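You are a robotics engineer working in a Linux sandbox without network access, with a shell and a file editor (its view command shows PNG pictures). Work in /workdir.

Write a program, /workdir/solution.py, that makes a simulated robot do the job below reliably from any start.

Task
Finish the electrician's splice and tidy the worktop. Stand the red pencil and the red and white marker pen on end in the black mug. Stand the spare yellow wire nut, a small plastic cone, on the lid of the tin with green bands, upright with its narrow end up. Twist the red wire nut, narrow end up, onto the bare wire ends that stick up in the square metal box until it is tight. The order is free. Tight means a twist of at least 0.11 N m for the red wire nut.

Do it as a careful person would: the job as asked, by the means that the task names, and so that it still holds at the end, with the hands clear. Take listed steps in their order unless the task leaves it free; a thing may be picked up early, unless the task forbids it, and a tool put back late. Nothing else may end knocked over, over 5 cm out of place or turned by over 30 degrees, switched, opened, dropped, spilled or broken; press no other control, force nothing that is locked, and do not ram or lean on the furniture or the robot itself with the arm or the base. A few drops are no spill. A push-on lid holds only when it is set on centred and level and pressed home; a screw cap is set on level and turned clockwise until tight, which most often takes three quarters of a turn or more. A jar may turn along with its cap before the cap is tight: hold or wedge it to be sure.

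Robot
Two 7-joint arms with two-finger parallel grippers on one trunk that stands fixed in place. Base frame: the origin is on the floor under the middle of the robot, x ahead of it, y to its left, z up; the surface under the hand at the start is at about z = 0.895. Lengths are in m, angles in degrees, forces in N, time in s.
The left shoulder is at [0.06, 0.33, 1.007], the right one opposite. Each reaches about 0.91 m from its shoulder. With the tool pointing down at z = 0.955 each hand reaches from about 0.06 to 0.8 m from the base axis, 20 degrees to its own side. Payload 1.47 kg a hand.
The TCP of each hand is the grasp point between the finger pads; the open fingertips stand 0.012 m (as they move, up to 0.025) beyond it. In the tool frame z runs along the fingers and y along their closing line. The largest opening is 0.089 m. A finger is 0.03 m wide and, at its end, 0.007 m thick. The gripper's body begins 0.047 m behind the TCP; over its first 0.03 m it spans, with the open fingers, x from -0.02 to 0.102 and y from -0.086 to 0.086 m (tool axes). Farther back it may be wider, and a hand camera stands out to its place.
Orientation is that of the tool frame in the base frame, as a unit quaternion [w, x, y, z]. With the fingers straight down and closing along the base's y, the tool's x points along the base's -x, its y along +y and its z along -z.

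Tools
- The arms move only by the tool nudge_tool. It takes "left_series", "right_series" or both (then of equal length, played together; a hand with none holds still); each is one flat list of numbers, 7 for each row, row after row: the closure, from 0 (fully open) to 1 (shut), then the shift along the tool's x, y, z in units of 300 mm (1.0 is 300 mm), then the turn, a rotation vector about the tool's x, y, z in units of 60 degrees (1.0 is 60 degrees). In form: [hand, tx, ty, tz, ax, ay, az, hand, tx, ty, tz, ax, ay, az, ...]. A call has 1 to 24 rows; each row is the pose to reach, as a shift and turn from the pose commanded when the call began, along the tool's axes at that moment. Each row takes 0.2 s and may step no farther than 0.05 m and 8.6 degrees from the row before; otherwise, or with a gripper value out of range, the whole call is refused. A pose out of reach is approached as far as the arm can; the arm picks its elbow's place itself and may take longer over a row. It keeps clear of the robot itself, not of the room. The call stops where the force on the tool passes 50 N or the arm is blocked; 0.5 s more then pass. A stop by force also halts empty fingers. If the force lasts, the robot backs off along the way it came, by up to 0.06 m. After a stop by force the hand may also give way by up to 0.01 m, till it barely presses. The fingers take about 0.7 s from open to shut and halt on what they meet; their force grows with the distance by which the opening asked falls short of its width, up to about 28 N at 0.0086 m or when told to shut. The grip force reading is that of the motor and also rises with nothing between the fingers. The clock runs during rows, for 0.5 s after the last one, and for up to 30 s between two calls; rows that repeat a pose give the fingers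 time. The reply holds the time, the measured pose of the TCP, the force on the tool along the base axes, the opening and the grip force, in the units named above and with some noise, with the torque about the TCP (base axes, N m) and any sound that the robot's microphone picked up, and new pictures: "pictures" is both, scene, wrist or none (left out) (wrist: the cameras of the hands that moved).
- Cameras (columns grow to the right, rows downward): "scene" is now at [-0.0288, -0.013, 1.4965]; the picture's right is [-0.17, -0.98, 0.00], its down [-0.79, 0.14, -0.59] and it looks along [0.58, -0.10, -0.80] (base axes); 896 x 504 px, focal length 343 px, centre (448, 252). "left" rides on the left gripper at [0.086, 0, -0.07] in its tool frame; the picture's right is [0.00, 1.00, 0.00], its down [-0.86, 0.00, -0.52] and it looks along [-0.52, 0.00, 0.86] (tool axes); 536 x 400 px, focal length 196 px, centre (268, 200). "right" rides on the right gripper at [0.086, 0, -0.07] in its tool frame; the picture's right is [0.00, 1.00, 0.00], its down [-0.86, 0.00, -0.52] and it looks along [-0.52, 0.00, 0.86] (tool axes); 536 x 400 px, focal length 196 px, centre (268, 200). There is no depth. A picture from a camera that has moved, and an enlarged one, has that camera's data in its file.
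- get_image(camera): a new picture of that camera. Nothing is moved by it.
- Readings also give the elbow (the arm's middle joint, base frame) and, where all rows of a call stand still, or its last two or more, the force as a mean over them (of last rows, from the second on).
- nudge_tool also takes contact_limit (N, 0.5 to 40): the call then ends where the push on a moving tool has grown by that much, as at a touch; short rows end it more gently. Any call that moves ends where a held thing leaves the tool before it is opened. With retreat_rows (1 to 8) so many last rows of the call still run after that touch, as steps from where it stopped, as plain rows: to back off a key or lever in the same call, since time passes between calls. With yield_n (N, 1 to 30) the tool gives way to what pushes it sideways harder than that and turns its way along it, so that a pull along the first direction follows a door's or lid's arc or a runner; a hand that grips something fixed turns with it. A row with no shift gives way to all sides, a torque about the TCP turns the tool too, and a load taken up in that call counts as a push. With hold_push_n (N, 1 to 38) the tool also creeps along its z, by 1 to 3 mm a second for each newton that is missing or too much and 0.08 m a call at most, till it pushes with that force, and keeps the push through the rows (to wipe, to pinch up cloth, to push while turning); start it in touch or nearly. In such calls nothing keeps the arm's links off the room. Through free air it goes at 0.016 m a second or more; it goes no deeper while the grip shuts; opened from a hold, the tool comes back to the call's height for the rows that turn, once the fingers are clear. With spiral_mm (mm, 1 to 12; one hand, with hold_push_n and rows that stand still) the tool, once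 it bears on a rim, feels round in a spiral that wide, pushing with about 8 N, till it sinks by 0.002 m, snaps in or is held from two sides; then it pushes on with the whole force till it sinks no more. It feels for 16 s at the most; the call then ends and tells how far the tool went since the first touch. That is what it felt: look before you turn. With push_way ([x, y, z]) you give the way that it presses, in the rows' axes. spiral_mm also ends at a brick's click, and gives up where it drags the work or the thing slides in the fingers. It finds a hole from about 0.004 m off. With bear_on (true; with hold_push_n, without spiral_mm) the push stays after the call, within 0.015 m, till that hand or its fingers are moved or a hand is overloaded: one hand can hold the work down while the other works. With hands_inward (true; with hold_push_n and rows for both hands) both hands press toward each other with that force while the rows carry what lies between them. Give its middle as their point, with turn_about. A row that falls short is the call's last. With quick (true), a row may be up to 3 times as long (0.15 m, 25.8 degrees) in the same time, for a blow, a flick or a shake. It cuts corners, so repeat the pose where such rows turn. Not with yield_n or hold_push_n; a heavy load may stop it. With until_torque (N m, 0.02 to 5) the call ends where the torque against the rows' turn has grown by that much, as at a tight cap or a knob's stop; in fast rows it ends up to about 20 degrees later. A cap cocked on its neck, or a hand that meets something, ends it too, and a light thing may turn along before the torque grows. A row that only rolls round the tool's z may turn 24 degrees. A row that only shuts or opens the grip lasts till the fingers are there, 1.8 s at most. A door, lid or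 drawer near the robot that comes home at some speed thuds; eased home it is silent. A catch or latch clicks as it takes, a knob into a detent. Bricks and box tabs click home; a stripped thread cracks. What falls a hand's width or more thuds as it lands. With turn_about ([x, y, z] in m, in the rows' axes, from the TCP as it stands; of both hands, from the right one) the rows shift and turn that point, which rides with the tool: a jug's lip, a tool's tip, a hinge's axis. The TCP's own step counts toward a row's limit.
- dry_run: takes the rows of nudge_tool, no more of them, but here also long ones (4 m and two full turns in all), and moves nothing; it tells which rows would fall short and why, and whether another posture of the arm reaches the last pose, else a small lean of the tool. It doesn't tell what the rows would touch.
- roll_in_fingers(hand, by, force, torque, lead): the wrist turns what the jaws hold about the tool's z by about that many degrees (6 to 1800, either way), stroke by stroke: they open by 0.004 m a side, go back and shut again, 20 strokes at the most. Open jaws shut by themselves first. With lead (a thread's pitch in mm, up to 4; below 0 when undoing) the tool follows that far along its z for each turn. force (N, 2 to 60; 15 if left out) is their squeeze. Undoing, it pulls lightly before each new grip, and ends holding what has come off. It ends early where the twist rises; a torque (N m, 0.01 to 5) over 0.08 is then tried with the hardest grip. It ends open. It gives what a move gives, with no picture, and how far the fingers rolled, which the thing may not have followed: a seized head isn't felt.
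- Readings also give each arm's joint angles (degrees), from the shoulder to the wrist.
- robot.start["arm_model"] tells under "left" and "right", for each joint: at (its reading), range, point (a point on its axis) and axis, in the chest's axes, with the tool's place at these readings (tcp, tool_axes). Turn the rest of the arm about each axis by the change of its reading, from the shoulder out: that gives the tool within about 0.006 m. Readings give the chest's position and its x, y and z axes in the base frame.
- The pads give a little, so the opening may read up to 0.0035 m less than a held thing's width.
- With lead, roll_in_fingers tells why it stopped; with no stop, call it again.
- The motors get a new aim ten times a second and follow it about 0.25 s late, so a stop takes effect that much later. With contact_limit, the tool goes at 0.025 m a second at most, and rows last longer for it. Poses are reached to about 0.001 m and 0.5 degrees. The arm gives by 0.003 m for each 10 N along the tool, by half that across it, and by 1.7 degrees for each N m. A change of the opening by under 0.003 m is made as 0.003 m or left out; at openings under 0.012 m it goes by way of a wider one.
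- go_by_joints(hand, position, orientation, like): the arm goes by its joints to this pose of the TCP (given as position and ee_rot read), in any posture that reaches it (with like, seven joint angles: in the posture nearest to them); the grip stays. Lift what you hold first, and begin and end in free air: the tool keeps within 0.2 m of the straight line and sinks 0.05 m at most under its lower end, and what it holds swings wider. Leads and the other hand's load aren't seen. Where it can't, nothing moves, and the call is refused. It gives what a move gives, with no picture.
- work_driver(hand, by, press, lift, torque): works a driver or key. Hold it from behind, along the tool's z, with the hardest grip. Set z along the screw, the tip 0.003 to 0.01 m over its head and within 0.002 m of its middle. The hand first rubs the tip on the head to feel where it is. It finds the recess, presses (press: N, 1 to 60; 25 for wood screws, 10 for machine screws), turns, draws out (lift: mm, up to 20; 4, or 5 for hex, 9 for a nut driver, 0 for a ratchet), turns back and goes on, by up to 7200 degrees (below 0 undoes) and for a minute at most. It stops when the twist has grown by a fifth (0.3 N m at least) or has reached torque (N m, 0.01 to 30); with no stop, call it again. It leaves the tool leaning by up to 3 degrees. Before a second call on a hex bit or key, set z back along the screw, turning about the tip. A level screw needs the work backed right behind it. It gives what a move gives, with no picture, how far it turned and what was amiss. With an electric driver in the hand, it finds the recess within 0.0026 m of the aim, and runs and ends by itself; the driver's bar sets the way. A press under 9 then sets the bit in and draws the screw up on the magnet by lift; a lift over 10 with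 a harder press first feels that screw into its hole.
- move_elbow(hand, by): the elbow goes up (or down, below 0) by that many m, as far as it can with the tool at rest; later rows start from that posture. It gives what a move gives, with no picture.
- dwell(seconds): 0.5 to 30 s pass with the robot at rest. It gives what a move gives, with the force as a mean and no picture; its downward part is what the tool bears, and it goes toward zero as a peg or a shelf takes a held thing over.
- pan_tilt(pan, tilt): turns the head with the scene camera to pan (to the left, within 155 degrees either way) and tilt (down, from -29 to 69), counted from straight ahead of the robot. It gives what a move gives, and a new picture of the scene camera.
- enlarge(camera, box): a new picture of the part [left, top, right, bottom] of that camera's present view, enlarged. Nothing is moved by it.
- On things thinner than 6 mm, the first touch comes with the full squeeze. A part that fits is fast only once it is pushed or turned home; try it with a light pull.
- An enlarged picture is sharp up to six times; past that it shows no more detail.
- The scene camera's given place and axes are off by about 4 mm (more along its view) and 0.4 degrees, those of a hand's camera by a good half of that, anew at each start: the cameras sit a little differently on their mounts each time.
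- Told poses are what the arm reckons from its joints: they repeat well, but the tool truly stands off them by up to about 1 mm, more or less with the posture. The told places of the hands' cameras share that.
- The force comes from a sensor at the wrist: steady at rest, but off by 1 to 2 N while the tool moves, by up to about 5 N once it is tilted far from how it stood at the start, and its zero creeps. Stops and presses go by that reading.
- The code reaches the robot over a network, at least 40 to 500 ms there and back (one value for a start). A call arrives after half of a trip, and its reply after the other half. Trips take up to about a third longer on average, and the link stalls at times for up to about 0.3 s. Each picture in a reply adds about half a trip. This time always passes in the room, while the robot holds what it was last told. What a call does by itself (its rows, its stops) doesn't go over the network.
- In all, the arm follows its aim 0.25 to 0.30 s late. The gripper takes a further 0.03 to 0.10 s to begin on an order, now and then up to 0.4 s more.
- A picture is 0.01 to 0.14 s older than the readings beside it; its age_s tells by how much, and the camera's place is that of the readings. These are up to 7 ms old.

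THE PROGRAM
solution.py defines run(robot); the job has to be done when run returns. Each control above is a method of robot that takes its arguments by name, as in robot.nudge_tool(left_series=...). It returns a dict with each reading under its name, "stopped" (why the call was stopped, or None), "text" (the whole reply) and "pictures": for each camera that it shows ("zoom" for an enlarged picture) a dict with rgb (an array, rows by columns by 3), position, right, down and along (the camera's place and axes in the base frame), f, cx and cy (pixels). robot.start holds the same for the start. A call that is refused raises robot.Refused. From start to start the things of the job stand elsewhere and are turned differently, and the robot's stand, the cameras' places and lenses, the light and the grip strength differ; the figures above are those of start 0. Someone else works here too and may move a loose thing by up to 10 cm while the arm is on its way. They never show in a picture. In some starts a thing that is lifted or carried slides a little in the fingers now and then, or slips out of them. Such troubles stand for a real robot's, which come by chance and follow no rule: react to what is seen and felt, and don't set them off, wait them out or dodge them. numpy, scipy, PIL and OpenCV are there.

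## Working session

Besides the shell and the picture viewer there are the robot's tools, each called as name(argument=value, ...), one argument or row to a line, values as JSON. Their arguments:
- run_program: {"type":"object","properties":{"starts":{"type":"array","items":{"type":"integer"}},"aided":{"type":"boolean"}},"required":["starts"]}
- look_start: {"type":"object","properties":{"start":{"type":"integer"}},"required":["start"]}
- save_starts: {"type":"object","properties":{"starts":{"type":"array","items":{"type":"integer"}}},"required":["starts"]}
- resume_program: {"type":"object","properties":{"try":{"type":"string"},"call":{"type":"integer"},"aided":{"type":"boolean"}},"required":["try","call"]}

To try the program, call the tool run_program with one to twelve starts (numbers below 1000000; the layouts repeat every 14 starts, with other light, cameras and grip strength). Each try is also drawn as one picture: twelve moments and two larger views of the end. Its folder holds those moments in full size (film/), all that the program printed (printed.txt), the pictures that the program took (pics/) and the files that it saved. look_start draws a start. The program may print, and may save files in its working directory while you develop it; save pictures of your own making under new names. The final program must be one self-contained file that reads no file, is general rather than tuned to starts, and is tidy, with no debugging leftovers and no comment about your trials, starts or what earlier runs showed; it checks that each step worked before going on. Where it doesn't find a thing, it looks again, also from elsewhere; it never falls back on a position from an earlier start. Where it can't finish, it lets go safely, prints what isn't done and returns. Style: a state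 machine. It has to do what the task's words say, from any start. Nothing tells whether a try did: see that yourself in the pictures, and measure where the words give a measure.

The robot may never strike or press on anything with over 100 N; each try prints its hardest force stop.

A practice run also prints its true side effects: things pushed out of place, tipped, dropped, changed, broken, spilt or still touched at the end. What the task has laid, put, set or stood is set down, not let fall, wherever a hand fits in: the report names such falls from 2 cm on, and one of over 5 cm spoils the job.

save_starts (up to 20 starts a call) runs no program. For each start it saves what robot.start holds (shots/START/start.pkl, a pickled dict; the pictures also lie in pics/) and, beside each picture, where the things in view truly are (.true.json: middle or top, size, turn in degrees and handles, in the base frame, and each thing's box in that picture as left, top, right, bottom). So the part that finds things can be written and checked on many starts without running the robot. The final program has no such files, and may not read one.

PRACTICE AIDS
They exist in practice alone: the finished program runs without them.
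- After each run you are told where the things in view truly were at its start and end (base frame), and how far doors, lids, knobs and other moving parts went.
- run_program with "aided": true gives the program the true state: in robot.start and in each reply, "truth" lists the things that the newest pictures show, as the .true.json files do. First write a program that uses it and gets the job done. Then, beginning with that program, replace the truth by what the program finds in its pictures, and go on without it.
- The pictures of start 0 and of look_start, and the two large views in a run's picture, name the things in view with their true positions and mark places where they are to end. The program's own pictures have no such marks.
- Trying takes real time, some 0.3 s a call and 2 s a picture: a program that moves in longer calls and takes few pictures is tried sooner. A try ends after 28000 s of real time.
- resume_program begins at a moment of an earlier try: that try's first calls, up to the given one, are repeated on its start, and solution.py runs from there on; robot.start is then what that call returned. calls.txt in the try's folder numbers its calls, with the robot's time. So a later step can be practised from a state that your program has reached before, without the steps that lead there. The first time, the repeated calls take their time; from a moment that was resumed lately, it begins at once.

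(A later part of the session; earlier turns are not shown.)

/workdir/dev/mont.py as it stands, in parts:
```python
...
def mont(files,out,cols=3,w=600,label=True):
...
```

```bash
cd /workdir; cat dev/p2_camera.py dev/p3_motion.py
```

```text
# ------------------------------------------------------------------ cameras

class Picture:
    """A picture with the pinhole camera that took it."""

    def __init__(self, data):
        self.rgb = np.asarray(data["rgb"])
        self.position = np.array(data["position"], float)
        self.axes = unit(np.array([data["right"], data["down"], data["along"]], float))
        self.focal, self.centre = float(data["f"]), np.array([data["cx"], data["cy"]], float)
        self.size = np.array(self.rgb.shape[1::-1])

    def project(self, points):
        local = (np.asarray(points) - self.position) @ self.axes.T
        return self.centre + self.focal * local[..., :2] / np.maximum(local[..., 2:], 1e-3)

    def rays(self, pixels):
        flat = (np.asarray(pixels, float) - self.centre) / self.focal
        return flat @ self.axes[:2] + self.axes[2]

    def hit(self, pixels, z):
        """Where the rays of pixels meet a level plane."""
        rays = self.rays(pixels)
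        return self.position + rays * ((z - self.position[2]) / np.minimum(rays[..., 2:], -1e-6))

    def scale(self, point):
        """Pixels for each metre at a point."""
        return self.focal / max(float((point - self.position) @ self.axes[2]), 1e-3)

    def shows(self, points, border=0.0):
        pixels = self.project(points)
        return ((pixels >= border) & (pixels <= self.size - border)).all(-1)


class Cameras:
    """Takes whole and enlarged pictures with the head and hand cameras."""

    MOST_ZOOM = 6.0

    def __init__(self, link, arms):
        self.link, self.arms = link, arms
        self.views = {name: Picture(data) for name, data in link.readings["pictures"].items()}
        self.mounts = {side: (self.views[side].axes @ arm.axes,
                              (self.views[side].position - arm.read("position")) @ arm.axes)
                       for side, arm in arms.items()}

    def view(self, camera):
        """The camera as it stands now; its pixels may be old."""
        view = self.views[camera]
        if camera in self.arms:
            arm, (axes, position) = self.arms[camera], self.mounts[camera]
            view.axes, view.position = axes @ arm.axes.T, arm.read("position") + arm.axes @ position
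        return view

    def whole(self, camera):
        return Picture(self.link.call("get_image", camera=camera)["pictures"][camera])

    def turn_head(self, pan, tilt):
        data = self.link.call("pan_tilt", pan=float(pan), tilt=float(tilt))["pictures"]["scene"]
        self.views["scene"] = Picture(data)
        return Picture(data)

    def close_up(self, camera, points, margin):
        """An enlarged picture that shows the points and a margin around them."""
        view, points = self.view(camera), np.atleast_2d(points)
        pixels, border = view.project(points), margin * view.scale(points.mean(0))
        low, high = pixels.min(0) - border, pixels.max(0) + border
        half = view.size / 2 * np.clip(((high - low) / view.size).max(), 1 / self.MOST_ZOOM, 1)
        if (half >= 0.45 * view.size).all():
            return self.whole(camera)
        middle = np.clip((low + high) / 2, half, view.size - half)
        box = np.round([*(middle - half), *(middle + half)]).astype(int).tolist()
        return Picture(self.link.call("enlarge", camera=camera, box=box)["pictures"]["zoom"])


# ------------------------------------------------------------------- motion

class Trouble(Exception):
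    """A step did not work out."""


class Link:
    """Passes calls to the robot and keeps its newest readings."""

    def __init__(self, robot):
        self.robot, self.readings = robot, dict(robot.start)

    def call(self, name, **arguments):
        try:
            reply = getattr(self.robot, name)(**arguments)
        except self.robot.Refused as refusal:
            raise Trouble(f"{name} was refused: {refusal}") from refusal
        self.readings.update(reply)
        return reply


class Arm:
    """One arm: its readings, and the ways in which the job moves it."""

    ROWS, ROW_SHIFT, ROW_TURN = 24, 0.3, 60.0
    STEP, TURN_STEP, CALL_TURN = 0.04, 7.0, 100.0

    def __init__(self, link, side):
        self.link, self.side = link, side
        self.model = Kinematics(link.readings["arm_model"][side], np.array(link.readings["chest position"]))
        self.closure = float(np.clip(1 - self.width / FULL_OPENING, 0, 1))
        self.load = None

    def read(self, name):
        return np.array(self.link.readings[f"{self.side}_{name}"], float)

    @property
    def width(self):
        return float(self.read("width"))

    @property
    def axes(self):
        return Rotation.from_quat(np.roll(self.read("ee_rot"), -1)).as_matrix()

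    @property
    def pose(self):
        x, y, z = self.axes.T
        return Pose(self.read("position"), float(bearing(y)) + 90.0, float(np.degrees(np.arctan2(x[2], -z[2]))))

    def between(self, a, b, step=STEP):
        """Poses from a to b, turning the way that keeps the last joint within its range."""
        twists = self.model.twist(a), self.model.twist(b)
        swing = wrap(bearing(b.position - self.model.shoulder) - bearing(a.position - self.model.shoulder))
        yaw = twists[1] - twists[0] + swing
        if abs(wrap(yaw)) < 20 and min(map(abs, twists)) > 160:
            yaw = wrap(yaw)
        count = max(np.linalg.norm(b.position - a.position) / step, np.hypot(yaw, b.tilt - a.tilt) / self.TURN_STEP)
        return [Pose(a.position + (b.position - a.position) * s, a.yaw + yaw * s, a.tilt + (b.tilt - a.tilt) * s)
                for s in np.linspace(0, 1, int(count) + 2)[1:]]

    def rows(self, rows, **options):
        """Plays rows of shift and turn along the tool's axes; returns why it stopped, if it did."""
        series = [float(v) for shift, spin in rows
                  for v in (self.closure, *np.divide(shift, self.ROW_SHIFT), *np.divide(spin, self.ROW_TURN))]
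        return self.link.call("nudge_tool", **{f"{self.side}_series": series}, **options)["stopped"]

    def play(self, poses, **options):
        """Goes through closely spaced poses; returns why it stopped, if it did."""
        poses = list(poses)
        while poses:
            position, axes, rows = self.read("position"), self.axes, []
            while poses and len(rows) < self.ROWS:
                spin = Rotation.from_matrix(axes.T @ poses[0].axes).as_rotvec(degrees=True)
                if rows and np.linalg.norm(spin) > self.CALL_TURN:
                    break
                rows.append((axes.T @ (poses.pop(0).position - position), spin))
            stopped = self.rows(rows, **options)
            if stopped:
                return stopped
            if poses:
                poses = self.between(self.pose, poses[0]) + poses[1:]
        return None

    def miss(self, pose):
        """The distance and the angle by which the tool is off a pose."""
        return (np.linalg.norm(self.read("position") - pose.position),
                np.degrees(Rotation.from_matrix(self.axes.T @ pose.axes).magnitude()))

    def move(self, *goals, step=STEP, within=0.003):
        """Goes in straight lines through the goals and checks that it arrives."""
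        stops = [self.pose, *goals]
        poses = [p for a, b in zip(stops, stops[1:]) for p in self.between(a, b, step)]
        for _ in range(4):
            stopped = self.play(poses + [goals[-1]] * 2)
            if stopped:
                raise Trouble(f"the {self.side} hand was stopped: {stopped}")
            distance, angle = self.miss(goals[-1])
            if distance < within and angle < 500 * within:
                return
            poses = self.between(self.pose, goals[-1], step)
        if distance > max(within, 0.002) or angle > 2:
            raise Trouble(f"the {self.side} hand fell {distance * 1000:.0f} mm and {angle:.0f} degrees short")

    def feel(self, shift, force=2.0, step=0.002):
        """Creeps along a shift until it touches something; tells whether it did."""
        return bool(self.play(self.between(self.pose, self.pose.shifted(shift), step), contact_limit=force))

    def open_to(self, opening):
        self.closure = float(np.clip(1 - opening / FULL_OPENING, 0, 1))
        self.rows([(np.zeros(3), np.zeros(3))] * 2)

    def ease_posture(self):
        """Brings the elbow back to its easiest place when it has wandered off."""
        pose = self.pose
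        easy, _ = self.model.posture(pose)
        if easy is not None and abs(easy - self.read("joint angles")).max() > 45:
            self.go_by_joints(pose, easy)

    def go_by_joints(self, pose, joints):
        quaternion = np.roll(Rotation.from_matrix(pose.axes).as_quat(), 1)
        stopped = self.link.call("go_by_joints", hand=self.side, position=pose.position.tolist(),
                                 orientation=quaternion.tolist(), like=joints.tolist())["stopped"]
        if stopped:
            raise Trouble(f"the {self.side} arm was stopped: {stopped}")


# ----------------------------------------------------------------- planning

@dataclass
class Grasp:
    """Where the hand shuts on a thing, and the thing's middle and upper end in the tool frame."""
    name: str
    pose: Pose
    opening: float
    centre: np.ndarray
    axis: np.ndarray
    cost: float = 0.0

    def carried(self, pose):
        return Thing(self.name, pose.to_base(self.centre), pose.axes @ self.axis)

    @property
    def foot(self):
        """The end on which the thing is to stand, in the tool frame."""
        return self.centre - self.axis * Thing(self.name, self.centre).length / 2

    def standing(self, foot, yaw, lean=0.0):
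        """The tool pose that stands the thing on a point, leaning away from the hand."""
        tilt = np.degrees(np.arctan2(self.axis[0], -self.axis[2]))
        pose = Pose(np.zeros(3), yaw, float(tilt - np.sign(tilt) * lean))
        return pose.shifted(foot - pose.to_base(self.foot))


class Planner:
    """Chooses grasps, places and routes that are in reach and keep clear of the known things."""

    TRAVEL_HEIGHT = TABLE + 0.175
    LINK_RADIUS = 0.055

    def __init__(self, things):
        self.things = things

    def gap(self, points, skip=()):
        return min([float(t.distance(points).min()) for n, t in self.things.items() if n not in skip], default=1.0)

    def assess(self, arm, pose, opening, skip=(), load=None):
        """The arm's strain in a pose, and the least gap that arm, hand and load leave."""
        joints, strain = arm.model.posture(pose)
        if joints is None:
            return np.inf, 0.0
        fingers, body = (pose.to_base(p) for p in hand_points(opening))
        links = arm.model.links(joints)
        gaps = [self.gap(np.vstack([fingers, body]), skip), body[:, 2].min() - TABLE,
                min(self.gap(links, skip), links[4:, 2].min() - TABLE) - self.LINK_RADIUS]
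        if load:
            thing = load.carried(pose)
            points = np.linspace(*thing.ends, 12)
            gaps.append(min(self.gap(points, skip), points[:, 2].min() - TABLE) - thing.radius)
        return strain, min(gaps)

    @staticmethod
    def tightness(gap, wanted=0.025):
        return np.inf if gap < 0.001 else 6 * max(0.0, 1 - gap / wanted) ** 2

    def cost(self, arm, poses, opening, skip):
        strains, gaps = zip(*(self.assess(arm, pose, opening, skip) for pose in poses))
        return max(strains) + self.tightness(min(gaps))

    def in_reach(self, arm, pose, strain=2.5):
        """The pose, drawn toward the shoulder as far as the arm needs."""
        inward = unit(level(arm.model.shoulder - pose.position))
        options = [pose.shifted(inward * pull) for pull in np.arange(0, 0.3, 0.02)]
        return min(options, key=lambda p: max(arm.model.posture(p)[1], strain))

    def route(self, arm, goal):
        """Stops on a way up, over and down to the goal."""
        start, skip, opening = arm.pose, [arm.load.name] if arm.load else [], arm.width

        def assess(pose):
            return self.assess(arm, pose, opening, skip, arm.load)

        wanted = min(0.04, assess(start)[1] or 0.04, assess(goal)[1]) - 0.002
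        lowest = max(self.TRAVEL_HEIGHT, min(start.position[2], goal.position[2]))
        best, best_cost = None, np.inf
        for height, rise in itertools.product(lowest + np.arange(0, 0.2, 0.04), (0.0, 0.05)):
            stops = [start]
            if rise:
                stops.append(self.in_reach(arm, start.shifted(UP * rise)))
            stops += [self.in_reach(arm, replace(p, position=at_height(p.position, max(height, p.position[2]))))
                      for p in (start, goal)] + [goal]
            strains, gaps = zip(*(assess(p) for a, b in zip(stops, stops[1:]) for p in arm.between(a, b, 0.02)))
            strains, gaps = np.array(strains), np.array(gaps)
            shortfall = max(0.0, wanted - gaps[np.isfinite(strains)].min(initial=1.0))
            cost = 100 * shortfall + 0.3 * np.sum(strains > 12) + height - lowest + rise
            if cost < best_cost and shortfall <= max(wanted, 0.001):
                best, best_cost = stops[1:], cost
            if best_cost < height - lowest + 0.04:
                break
        if best is None:
            raise Trouble(f"no clear way for the {arm.side} hand")
        return best

    @staticmethod
    def grasp(thing, point, yaw, tilt, opening, axis):
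        """The grasp that has a point of the thing in the middle of what the pads cover at its height."""
        clear = 0.005 if thing.name in NUTS and thing.upright else 0.0
        depth = point[2] - max(TABLE, thing.ends[:, 2].min() - (0 if thing.upright else thing.radius)) - clear
        side, t = np.sign(tilt) or 1.0, np.radians(max(abs(tilt), 0.01))
        middle = (min(depth / np.tan(t), 2 * FINGER_HALF / np.cos(t) - depth * np.tan(t)) - depth * np.tan(t)) / 2
        corner = point - side * middle * heading(yaw) - depth * UP
        pose = Pose(np.zeros(3), yaw, tilt)
        pose = pose.shifted(corner - pose.to_base([-side * FINGER_HALF, 0, finger_reach(opening)]))
        return Grasp(thing.name, pose, opening, pose.to_tool(thing.centre), axis @ pose.axes)

    def grasps(self, arm, thing, tilts):
        """The possible grasps of a standing nut, or of a lying thing that is to be stood on end, best first."""
        opening, found = 2 * thing.radius + 0.022, []
        if thing.name in NUTS and thing.upright:
            found = [self.grasp(thing, thing.centre, yaw, tilt, opening, UP)
                     for yaw in range(0, 360, 15) for tilt in tilts]
        else:
            for axis in (thing.axis, -thing.axis) if thing.name in PENS else (thing.axis,):
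                point = thing.centre + axis * {"marker": 0.046, "pencil": 0.056}.get(thing.name, -0.003)
                found += [self.grasp(thing, point, float(bearing(-axis * np.sign(tilt))), tilt, opening, axis)
                          for tilt in tilts]
        for grasp in found:
            grasp.cost = (grasp.pose.tilt / 35) ** 2 + self.cost(arm, [grasp.pose, hover(grasp.pose)], opening, [thing.name])
        return sorted((g for g in found if np.isfinite(g.cost)), key=lambda g: g.cost)

    def stand(self, arm, grasp, foot, skip, rise=0.04):
        """The best pose, and its cost, that stands the held thing upright on a point."""
        poses = [grasp.standing(foot, yaw) for yaw in range(0, 360, 15)]
        costs = [self.cost(arm, [p, p.shifted(UP * rise)], grasp.opening, [grasp.name, *skip]) for p in poses]
        return poses[int(np.argmin(costs))], min(costs)

    def into_mug(self, arm, grasp, rough=False):
        """The best poses above and in the mug for the held pen, and their cost."""
        mug, skip = self.things["mug"], [grasp.name]
        floor = at_height(mug.centre, TABLE + MUG_FLOOR)
        inside = [t for n, t in self.things.items() if n in PENS and n != grasp.name and mug_holds(mug, t)]
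        top = max([TABLE + MUG_HEIGHT] + [t.ends[:, 2].max() for t in inside]) + 0.025
        offsets = [np.zeros(3)]
        if inside and not rough:
            offsets += [r * heading(a) for r in (0.01, 0.018) for a in range(0, 360, 20)]
        best = (None, None, np.inf)
        for yaw, lean in itertools.product(range(0, 360, 30 if rough else 10), (0, 8, 16)):
            pose = grasp.standing(floor, yaw, lean)
            axis = pose.axes @ grasp.axis
            shaft = floor - level(axis) * MUG_HEIGHT / 2 + np.outer(np.linspace(0, top - floor[2], 20), axis)
            room = [min(t.distance(shaft + o).min() for t in [mug, *inside]) for o in offsets]
            pose = pose.shifted(shaft[0] + offsets[int(np.argmax(room))] - floor)
            above = pose.shifted(axis * (top - floor[2]) / axis[2])
            cost = 0.0 if rough else 100 * max(0.0, 0.022 - max(room) + grasp.carried(pose).radius)
            if cost < best[2]:
                cost += self.cost(arm, [pose, above], grasp.opening, skip) + (pose.tilt / 70) ** 4
            if cost < best[2]:
                best = (above, pose, cost)
        return best


def hover(pose, height=0.045):
    return pose.shifted(UP * height)


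def mug_holds(mug, pen):
    return abs(pen.axis[2]) > 0.7 and np.linalg.norm(level(pen.centre - mug.centre)) < MUG_RADIUS
```

```bash
cd /workdir; cat dev/rec.py dev/aided1.py dev/mont.py
```

```text
# ---- development recorder
import pickle, json, sys
NAMES={'pencil':'pencil','marker pen':'marker','yellow wire nut':'yellow nut','red wire nut':'red nut','enamel tin':'tin','junction box':'box','mug2':'mug'}
class Rec:
    def __init__(s,robot):
        s.r=robot; s.start=robot.start; s.Refused=robot.Refused; s.n=0; s.truth={}; s.pics=[]; s.tag=''; s.src='start'; s.last=robot.start; s.note(robot.start,'start')
    def note(s,rep,name):
        for t in rep.get('truth',[]) or []:
            if t['name'] in NAMES: s.truth[NAMES[t['name']]]=dict(t,at=s.n)
        if 't' in rep: s.last=rep
        for c,p in (rep.get('pictures') or {}).items():
            d={k:v for k,v in p.items() if k!='rgb'}; d['png']=cv2.imencode('.png',np.asarray(p['rgb'])[...,::-1])[1].tobytes()
            s.pics.append(dict(cam=c,src=getattr(s,'src',c),n=s.n,tag=s.tag,data=d,truth=dict(s.truth),read={k:v for k,v in s.last.items() if k.startswith(('left_','right_'))}))
        extra=[k for k in rep if 'sound' in k or 'heard' in k]
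        if extra: print('  [%d] sound'%s.n,{k:rep[k] for k in extra})
    def __getattr__(s,name):
        f=getattr(s.r,name)
        def g(**kw):
            s.src=kw.get('camera','scene')
            rep=f(**kw); s.n+=1; s.note(rep,name); return rep
        return g
    def save(s): pickle.dump(s.pics,open('rec.pkl','wb'))
def true_thing(name,t):
    c=np.array(t.get('centre',t.get('top')),float)
    if name in PENS:
        a=heading(t['yaw'])*np.cos(np.radians(t['tilt']))+UP*np.sin(np.radians(t['tilt']))
        return Thing(name,c,a)
    if name in NUTS: return Thing(name,c)
    return Thing(name,at_height(c,TABLE),yaw=t['yaw'])
def run(robot):
    np.set_printoptions(precision=4,suppress=True,linewidth=200)
    rec=Rec(robot)
    try: job(rec)
    except Trouble as e: print('TROUBLE',e)
    finally: rec.save()
def job(rec):
    link=Link(rec); arms={h:Arm(link,h) for h in HANDS}; cams=Cameras(link,arms)
    things={}; plan=Planner(things)
    def update(tag):
        for n,t in rec.truth.items():
            new=true_thing(n,t)
            if any(a.load and a.load.name==n for a in arms.values()): continue
            if n in things and np.linalg.norm(things[n].centre-new.centre)>0.003: print('  MOVED',tag,rec.n,n,things[n].centre,'->',new.centre,t['yaw'],t.get('tilt'))
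            if n in things and n in PENS and abs(things[n].axis[2])>0.5: continue
            things[n]=new
    def log(tag,arm):
        update(tag); s=''
        if arm.load:
            t=rec.truth[arm.load.name]; s=f"off {(arm.pose.to_tool(t['centre'])-arm.load.centre)*1000} yaw {t['yaw']} tilt {t['tilt']} age {rec.n-t['at']}"
        print(f"{tag} [{rec.n}] t{link.readings['t']} q{arm.read('joint angles').round()} w{arm.width} F{arm.read('contact_force')}",s)
    def travel(arm,goal):
        arm.move(*plan.route(arm,goal)); arm.ease_posture()
    def park(arm):
        s=1 if arm.side=='left' else -1
        travel(arm,Pose(np.array([0.3,s*0.55,1.22]),-s*20.0,0.0))
    def shot(tag,cam,pts,margin):
        rec.tag=tag; return cams.close_up(cam,pts,margin)
    def look(arm,name):
        t=things[name]
        pose=plan.in_reach(arm,arm.model.pose_at(at_height(t.centre,TABLE+0.2)+unit(level(arm.model.shoulder-t.centre))*0.03,0,15))
        travel(arm,pose); log('look '+name,arm)
        rec.tag='look '+name; cams.whole(arm.side); update('look'); t=things[name]
        if name in PENS: shot('look '+name,arm.side,t.ends,0.03)
        elif name in NUTS: shot('look '+name,arm.side,t.centre,0.04)
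        else: shot('look '+name,arm.side,[t.centre,t.centre+UP*0.1],0.07)
    def pick(arm,name,choose):
        for _ in range(3):
            g=choose(); arm.open_to(g.opening); before=things[name].centre
            print('grasp',name,g.pose,g.cost)
            travel(arm,hover(g.pose)); log('hover',arm)
            t=things[name]
            shot('hover '+name,arm.side,t.ends,0.03); update('hover')
            if np.linalg.norm(things[name].centre-before)<0.003: break
        if name in PENS:
            arm.move(hover(g.pose,0.008),step=0.02,within=0.001); print('touch',arm.feel(-UP*0.014),(arm.pose.position-g.pose.position)*1000)
        else: arm.move(g.pose,step=0.02,within=0.0004)
        arm.open_to(0); arm.load=g; log('shut',arm)
        shot('shut '+name,arm.side,g.carried(arm.pose).ends,0.015)
        arm.move(hover(g.pose),step=0.02); log('lifted',arm)
        shot('lifted '+name,arm.side,g.carried(arm.pose).ends,0.015)
        if arm.width<0.003: raise Trouble('lost')
        return g
    for a in arms.values(): park(a); log('park',a)
    rec.tag='survey'; cams.turn_head(0,46)
    for y in (0.4,0.03,-0.34): shot('survey','scene',[[0.42,y,TABLE],[0.72,y,TABLE+0.05]],0.04)
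    for a in HANDS: cams.whole(a)
    update('survey')
    L,R=arms['left'],arms['right']
    # red nut
    look(L,'box'); look(L,'red nut')
    g=pick(L,'red nut',lambda:plan.grasps(L,things['red nut'],[0])[0])
    for tw in (-90,90):
        foot=at_height(things['box'].centre,TABLE+WIRE_HEIGHT)
        p=g.standing(foot+UP*0.035,bearing(foot-L.model.shoulder)+tw); travel(L,p); log('over wire',L)
        shot('wire','left',foot,0.03)
    shot('held red nut','left',g.carried(L.pose).ends,0.015)
    foot=at_height(things['box'].centre,TABLE+WIRE_HEIGHT)
    p=g.standing(foot+UP*0.004,bearing(foot-L.model.shoulder)+130); L.move(hover(p,0.03)); L.move(p,step=0.015,within=0.0004); log('at wire',L)
    print('touch',L.feel(-UP*0.02,3),L.pose.to_base(g.foot)); log('on wire',L)
    z0=L.pose.position[2]; total=0; done=False
    for stroke in range(5):
        p=L.pose
        st=L.rows([(np.zeros(3),[0,0,12.0*k]) for k in range(1,21)] if stroke<0 else [(np.zeros(3),[0,0,10.0*k]) for k in range(1,18)],hold_push_n=10,until_torque=0.14)
        turned=(p.yaw-L.pose.yaw+20)%360-20; total+=turned
        print('stroke',turned,total,(z0-L.pose.position[2])*1000,L.read('torque')[2],st,rec.truth['red nut']['yaw'],rec.truth['box']['yaw'])
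        if st:
            for k in range(4):
                L.rows([(np.zeros(3),[0,0,6.0])]*3,hold_push_n=12); print('  more',L.read('torque')[2],rec.truth['red nut']['yaw'],rec.truth['box']['yaw'])
            done=True
        L.open_to(0.027); L.load=None
        if done: break
        q=L.pose; L.move(replace(q,position=at_height(p.position,q.position[2]),yaw=p.yaw,tilt=0),within=0.0005); L.open_to(0)
    L.move(hover(L.pose,0.05)); shot('on wire','left',foot,0.03); log('red done',L)
    park(L)
    # yellow nut
    look(R,'tin'); look(R,'yellow nut')
    def choose():
        gs=plan.grasps(R,things['yellow nut'],[0,15,30,-15])
        return gs[0]
    g=pick(R,'yellow nut',choose)
    for _ in range(2):
        p,c=plan.stand(R,g,at_height(things['tin'].centre,TABLE+TIN_HEIGHT),['tin']); print('stand',p,c)
        travel(R,hover(p,0.06)); log('over tin',R); shot('over tin','right',at_height(things['tin'].centre,TABLE+TIN_HEIGHT),0.07)
    R.move(hover(p,0.01),step=0.02); print('touch',R.feel(-UP*0.02),R.pose.to_base(g.foot)); log('on tin',R)
    R.open_to(0.035); R.load=None; R.move(hover(R.pose,0.05),step=0.02); shot('on tin','right',at_height(things['tin'].centre,TABLE+TIN_HEIGHT),0.04); log('yellow done',R)
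    park(R)
    for name in PENS:
        look(L,'mug'); look(L,name)
        def choose():
            gs=plan.grasps(L,things[name],[-20,-10,10,20,30])
            if not gs: raise Trouble('no grasp')
            cs=[g.cost+plan.into_mug(L,g,True)[2] for g in gs]; print([(g.pose.tilt,round(g.cost,1),round(c,1)) for g,c in zip(gs,cs)])
            return gs[int(np.argmin(cs))]
        g=pick(L,name,choose)
        for _ in range(2):
            above,p,c=plan.into_mug(L,g); print('into',p,c)
            travel(L,above); log('over mug',L)
            shot('over mug '+name,'scene',[things['mug'].centre,L.pose.position],0.05); update('mug')
        cams.whole('left')
        axis=p.axes@g.axis
        L.move(p.shifted(axis*0.02),step=0.015); print('touch',L.feel(-axis*0.035),L.pose.to_base(g.foot)); log('in mug',L)
        L.open_to(g.opening); L.load=None; log('released',L)
        things[name]=g.carried(L.pose)
        L.move(L.pose.shifted(UP*0.04-L.pose.axes[:,2]*0.04),step=0.02); print(rec.truth[name])
        t=rec.truth[name]; c=np.array(t['centre']); d=level(c-things['mug'].centre)
        things[name]=replace(things[name],centre=c,axis=unit(unit(d)*0.4+UP))
    look(L,'mug')
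    park(L)
    for n in ('mug','box','tin'): shot('end '+n,'scene',[things[n].centre,things[n].centre+UP*0.15],0.06)
import sys,cv2,numpy as np
def mont(files,out,cols=3,w=600,label=True):
    ims=[]
    for f in files:
        im=cv2.imread(f) if isinstance(f,str) else f
        s=w/im.shape[1]; im=cv2.resize(im,None,fx=s,fy=s,interpolation=cv2.INTER_AREA if s<1 else cv2.INTER_CUBIC)
        if label and isinstance(f,str): cv2.putText(im,'/'.join(f.split('/')[-3::2])[:-4],(3,14),0,0.45,(0,255,255),1)
        ims.append(im)
    rows=[]
    for i in range(0,len(ims),cols):
        r=ims[i:i+cols]; h=max(x.shape[0] for x in r)
        r=[np.pad(x,((0,h-x.shape[0]),(0,w-x.shape[1]),(0,0))) for x in r]+[np.zeros((h,w,3),np.uint8)]*(cols-len(r))
        rows.append(np.hstack(r))
    cv2.imwrite(out,np.vstack(rows))
if __name__=='__main__':
    mont(sys.argv[4:],sys.argv[1],int(sys.argv[2]),int(sys.argv[3]))
```

View /workdir/start0/pics/000_scene.png

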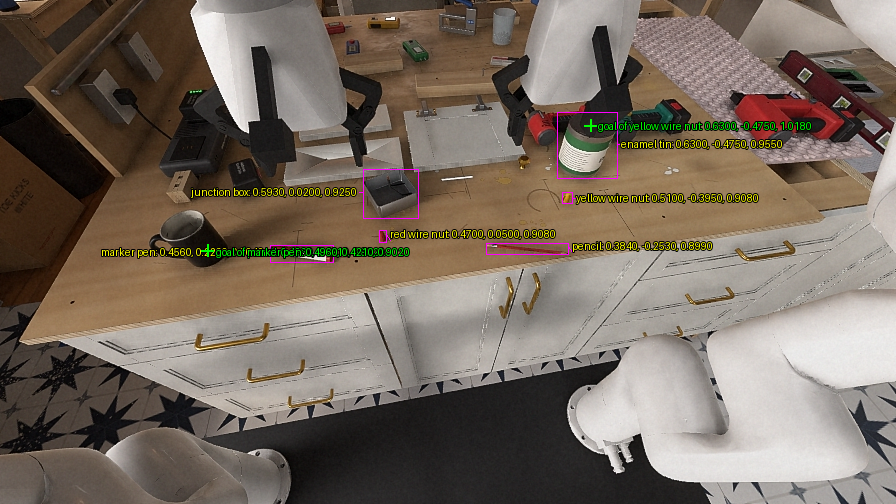

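```bash
cd /workdir; cat > dev/data.py <<'EOF'
import pickle,cv2,numpy as np,glob
def load(run):
    out=pickle.load(open(f'/workdir/runs/{run}/rec.pkl','rb'))
    return out
def pic(e):
    d=dict(e['data']); d['rgb']=cv2.imdecode(np.frombuffer(d['png'],np.uint8),1)[...,::-1].copy(); return d
EOF
python3 - <<'EOF'
import sys; sys.path.insert(0,'/workdir/dev')
from data import *
R=load('009_start3')
for i,e in enumerate(R): print(i,e['cam'],e['src'],e['n'],e['tag'],round(e['data']['f']))
print(R[5]['truth'])
EOF
```

```text
0 scene start 0  336
1 right start 0  196
2 left start 0  196
3 scene scene 6 survey 336
4 zoom scene 7 survey 1272
5 zoom scene 8 survey 1272
6 zoom scene 9 survey 1269
7 left left 10 survey 196
8 right right 11 survey 196
9 left left 13 look box 196
10 zoom left 14 look box 618
11 left left 17 look red nut 196
12 zoom left 18 look red nut 1168
13 zoom left 21 hover red nut 843
14 zoom left 25 shut red nut 968
15 zoom left 27 lifted red nut 968
16 zoom left 29 wire 1060
17 zoom left 32 wire 1060
18 zoom left 33 held red nut 968
19 zoom left 72 on wire 1084
20 right right 76 look tin 196
21 zoom right 77 look tin 622
22 right right 79 look yellow nut 196
23 zoom right 80 look yellow nut 1181
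24 zoom right 83 hover yellow nut 841
25 zoom right 89 shut yellow nut 968
26 zoom right 91 lifted yellow nut 968
27 zoom right 93 over tin 516
28 zoom right 95 over tin 518
29 zoom right 100 on tin 855
30 left left 103 look mug 196
31 zoom left 104 look mug 622
32 left left 106 look marker 196
33 zoom left 107 look marker 665
34 zoom left 110 hover marker 318
35 zoom left 114 shut marker 270
36 zoom left 116 lifted marker 270
37 zoom scene 119 over mug marker 1360
38 zoom scene 121 over mug marker 1360
39 left left 122 over mug marker 196
40 left left 129 look mug 196
41 zoom left 130 look mug 618
42 left left 132 look pencil 196
43 zoom left 133 look pencil 484
44 zoom left 137 hover pencil 273
45 zoom left 141 shut pencil 226
46 zoom left 143 lifted pencil 227
47 zoom scene 146 over mug pencil 1101
48 zoom scene 148 over mug pencil 1101
49 left left 149 over mug pencil 196
50 left left 156 look mug 196
51 zoom left 157 look mug 618
52 zoom scene 160 end mug 1744
53 zoom scene 161 end box 1799
54 zoom scene 162 end tin 1726
{'pencil': {'name': 'pencil', 'centre': [0.58, 0.026, 0.899], 'size': [0.172, 0.008, 0.008], 'yaw': -33.0, 'tilt': 0, 'foot_top_z': [0.895, 0.903], 'at': 8}, 'mug': {'name': 'mug2', 'top': [0.589, 0.312, 0.902], 'size': [0.051, 0.051], 'yaw': -89.0, 'at': 8}, 'marker': {'name': 'marker pen', 'centre': [0.553, 0.413, 0.904], 'size': [0.135, 0.02, 0.018], 'yaw': 153.0, 'tilt': 0, 'foot_top_z': [0.895, 0.913], 'at': 8}, 'yellow nut': {'name': 'yellow wire nut', 'centre': [0.504, -0.108, 0.908], 'size': [0.016, 0.015, 0.026], 'yaw': 58.0, 'tilt': 0, 'foot_top_z': [0.895, 0.921], 'at': 8}, 'tin': {'name': 'enamel tin', 'centre': [0.566, -0.298, 0.955], 'size': [0.108, 0.108, 0.12], 'yaw': 99.0, 'tilt': 0, 'foot_top_z': [0.895, 1.015], 'at': 8}, 'box': {'name':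 'junction box', 'centre': [0.65, 0.14, 0.925], 'size': [0.1, 0.1, 0.061], 'yaw': 180.0, 'tilt': 0, 'foot_top_z': [0.895, 0.956], 'at': 8}, 'red nut': {'name': 'red wire nut', 'centre': [0.52, 0.1, 0.908], 'size': [0.016, 0.015, 0.026], 'yaw': 180.0, 'tilt': 0, 'foot_top_z': [0.895, 0.921], 'at': 0}}
```

```bash
cd /workdir; cat >> dev/data.py <<'EOF'
def show(items,out,cols=4,w=480):
    import sys; sys.path.insert(0,'/workdir/dev')
    from mont import mont
    ims=[]
    for im,label in items:
        im=np.ascontiguousarray(im[...,::-1]); s=w/im.shape[1]
        im=cv2.resize(im,None,fx=s,fy=s,interpolation=cv2.INTER_AREA if s<1 else cv2.INTER_CUBIC)
        cv2.putText(im,label,(3,14),0,0.45,(0,255,255),1); ims.append(im)
    mont(ims,out,cols,w,False)
EOF
python3 - <<'EOF'
import sys; sys.path.insert(0,'/workdir/dev')
from data import *
R=load('009_start3')
show([(pic(R[i])['rgb'],f"{i} {R[i]['tag']}") for i in (3,4,5,6)],'v/a.png',2,896)
show([(pic(R[i])['rgb'],f"{i} {R[i]['tag']}") for i in (9,10,12,13,14,16,18,19,20,21,24,26,27,29,30,31,33,34,36,39,41,44,46,49,51)],'v/b.png',5,400)
EOF
```

```text
(no output)
```

View /workdir/v/a.png

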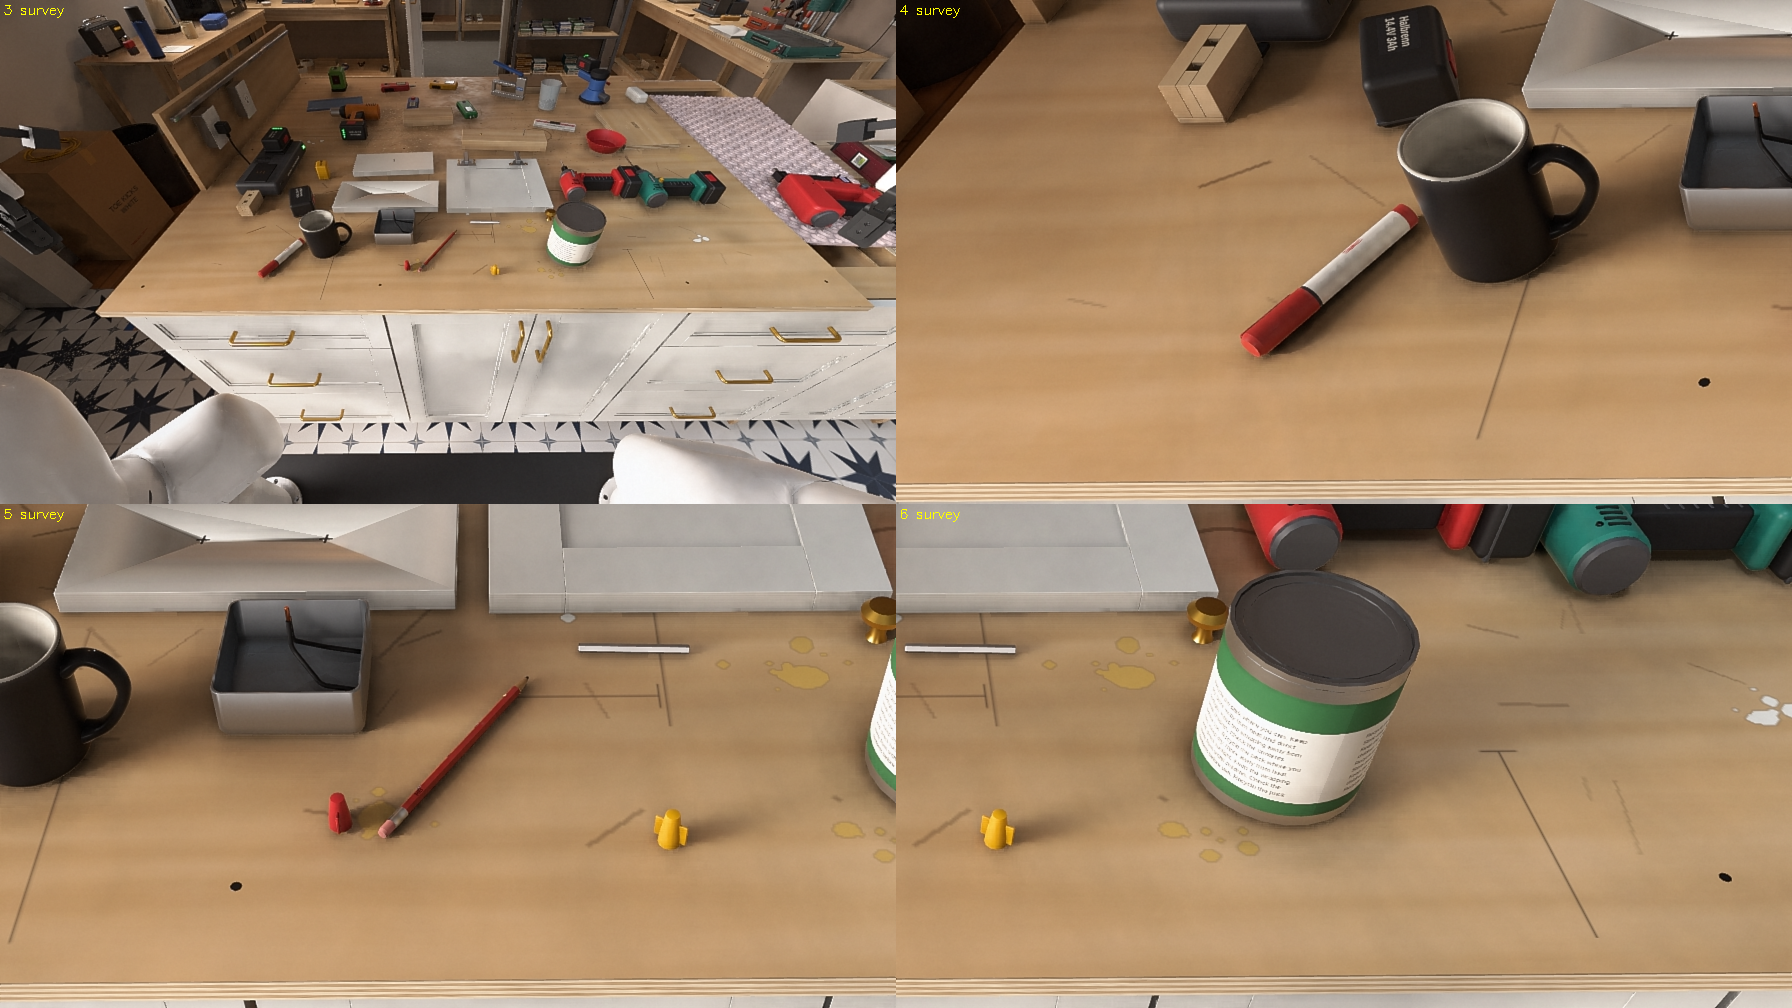

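View /workdir/v/b.png

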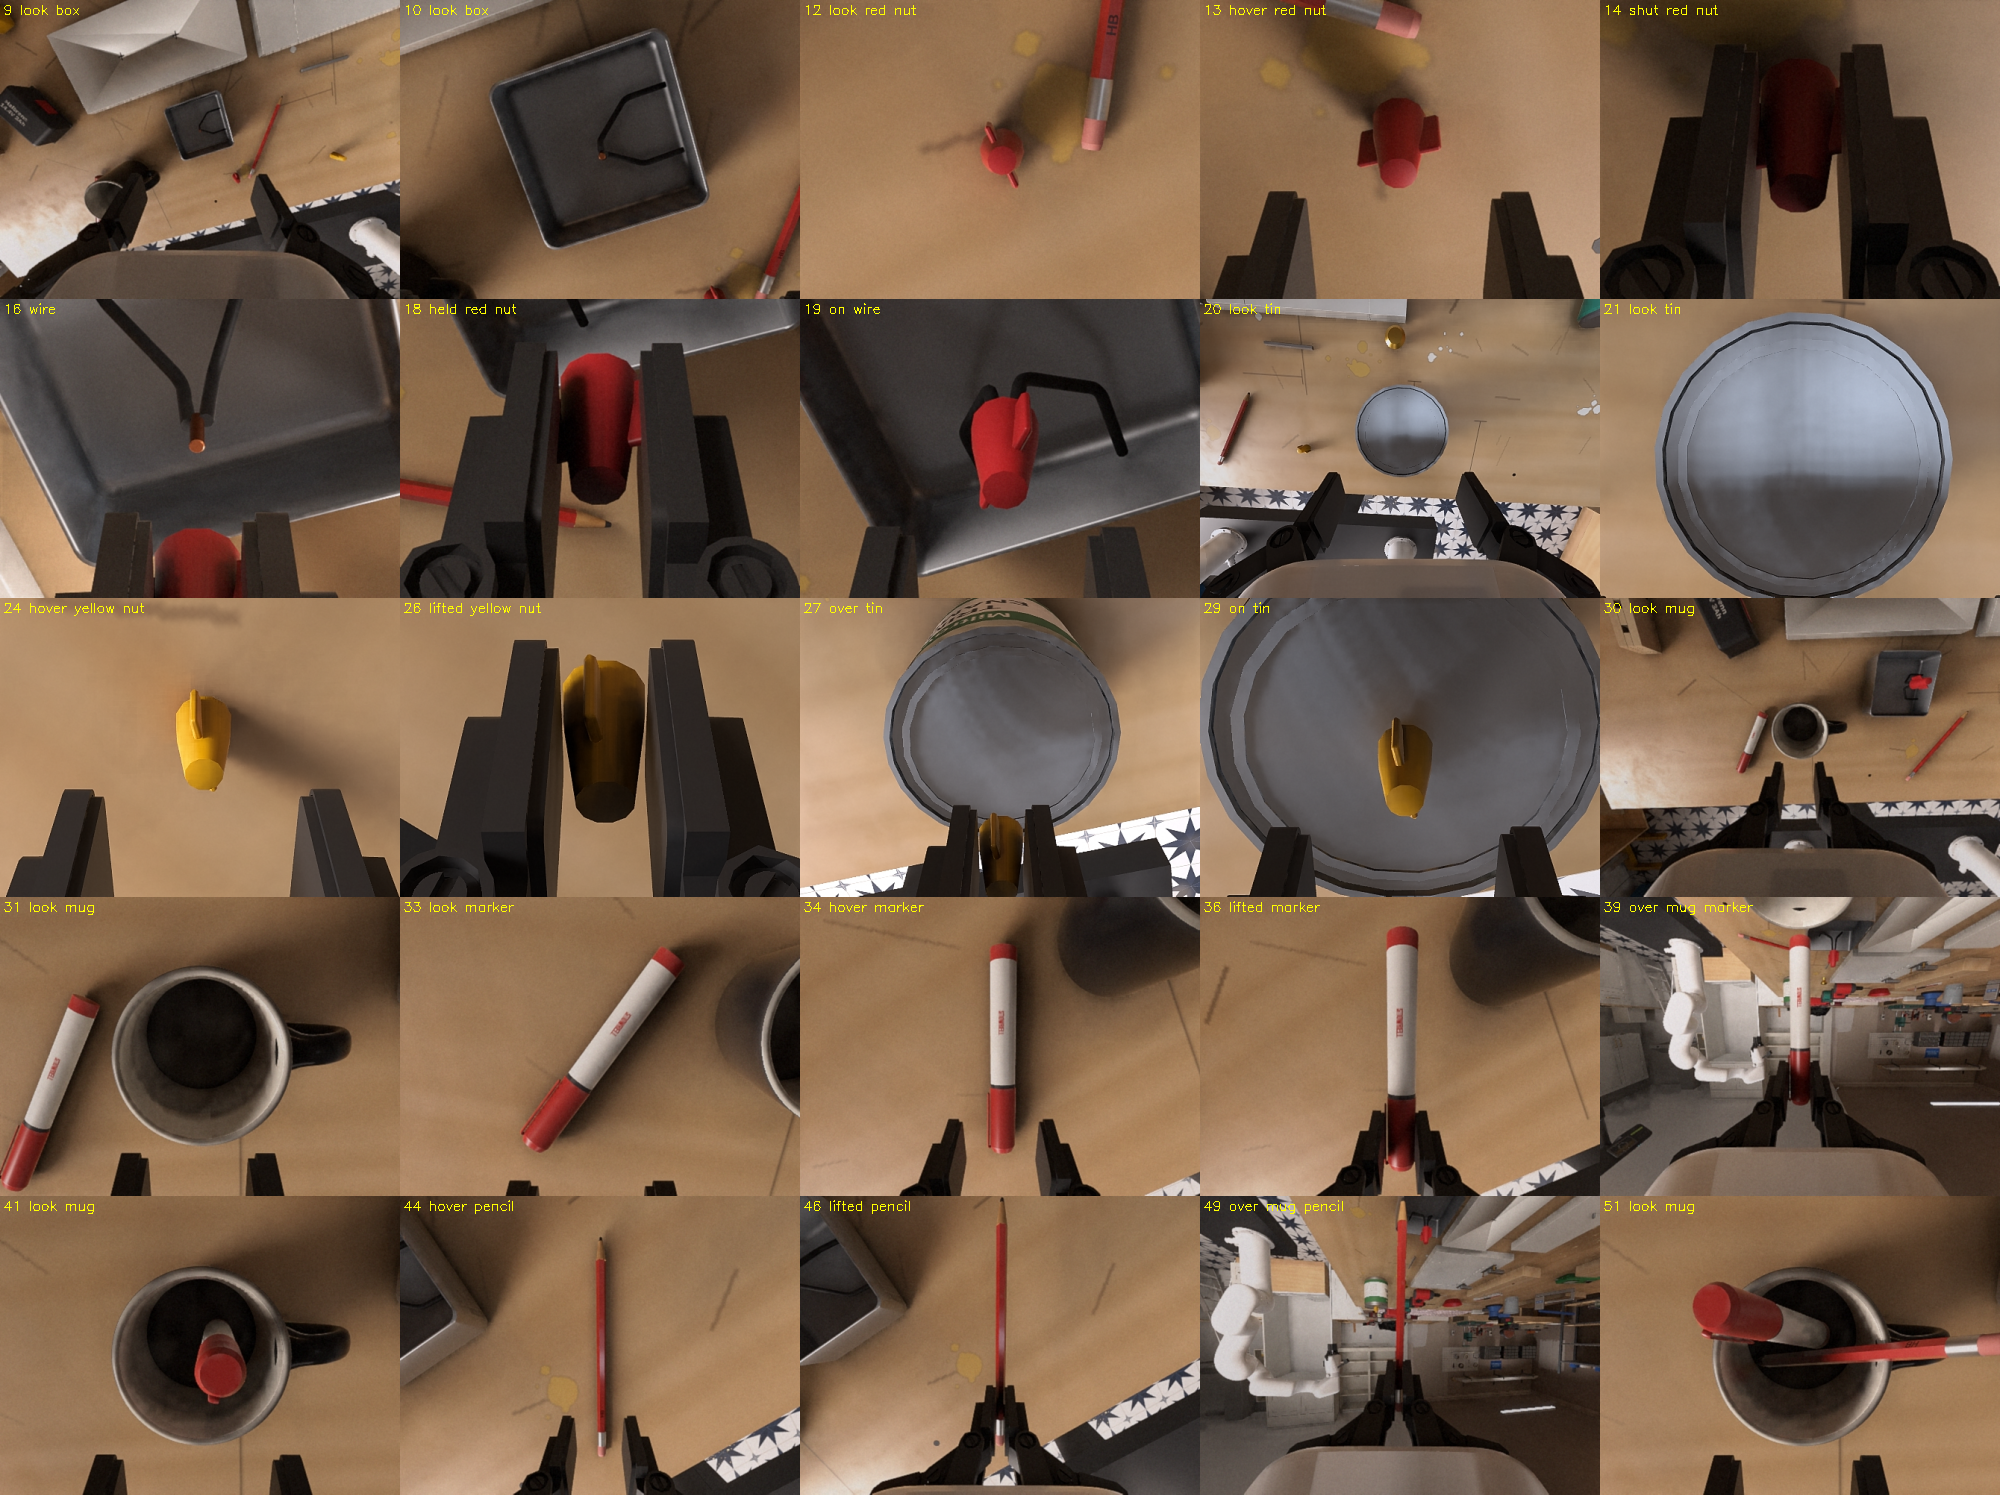

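```bash
cd /workdir; python3 - <<'EOF'
import sys; sys.path.insert(0,'/workdir/dev')
from data import *
runs=[1,2,3,6,7,8,9,10,11,12]
items=[]
for r in runs:
    R=load(f'009_start{r}')
    for i in (4,5,6): items.append((pic(R[i])['rgb'],f"{r}"))
show(items,'v/a.png',4,500)
EOF
```

```text
(no output)
```

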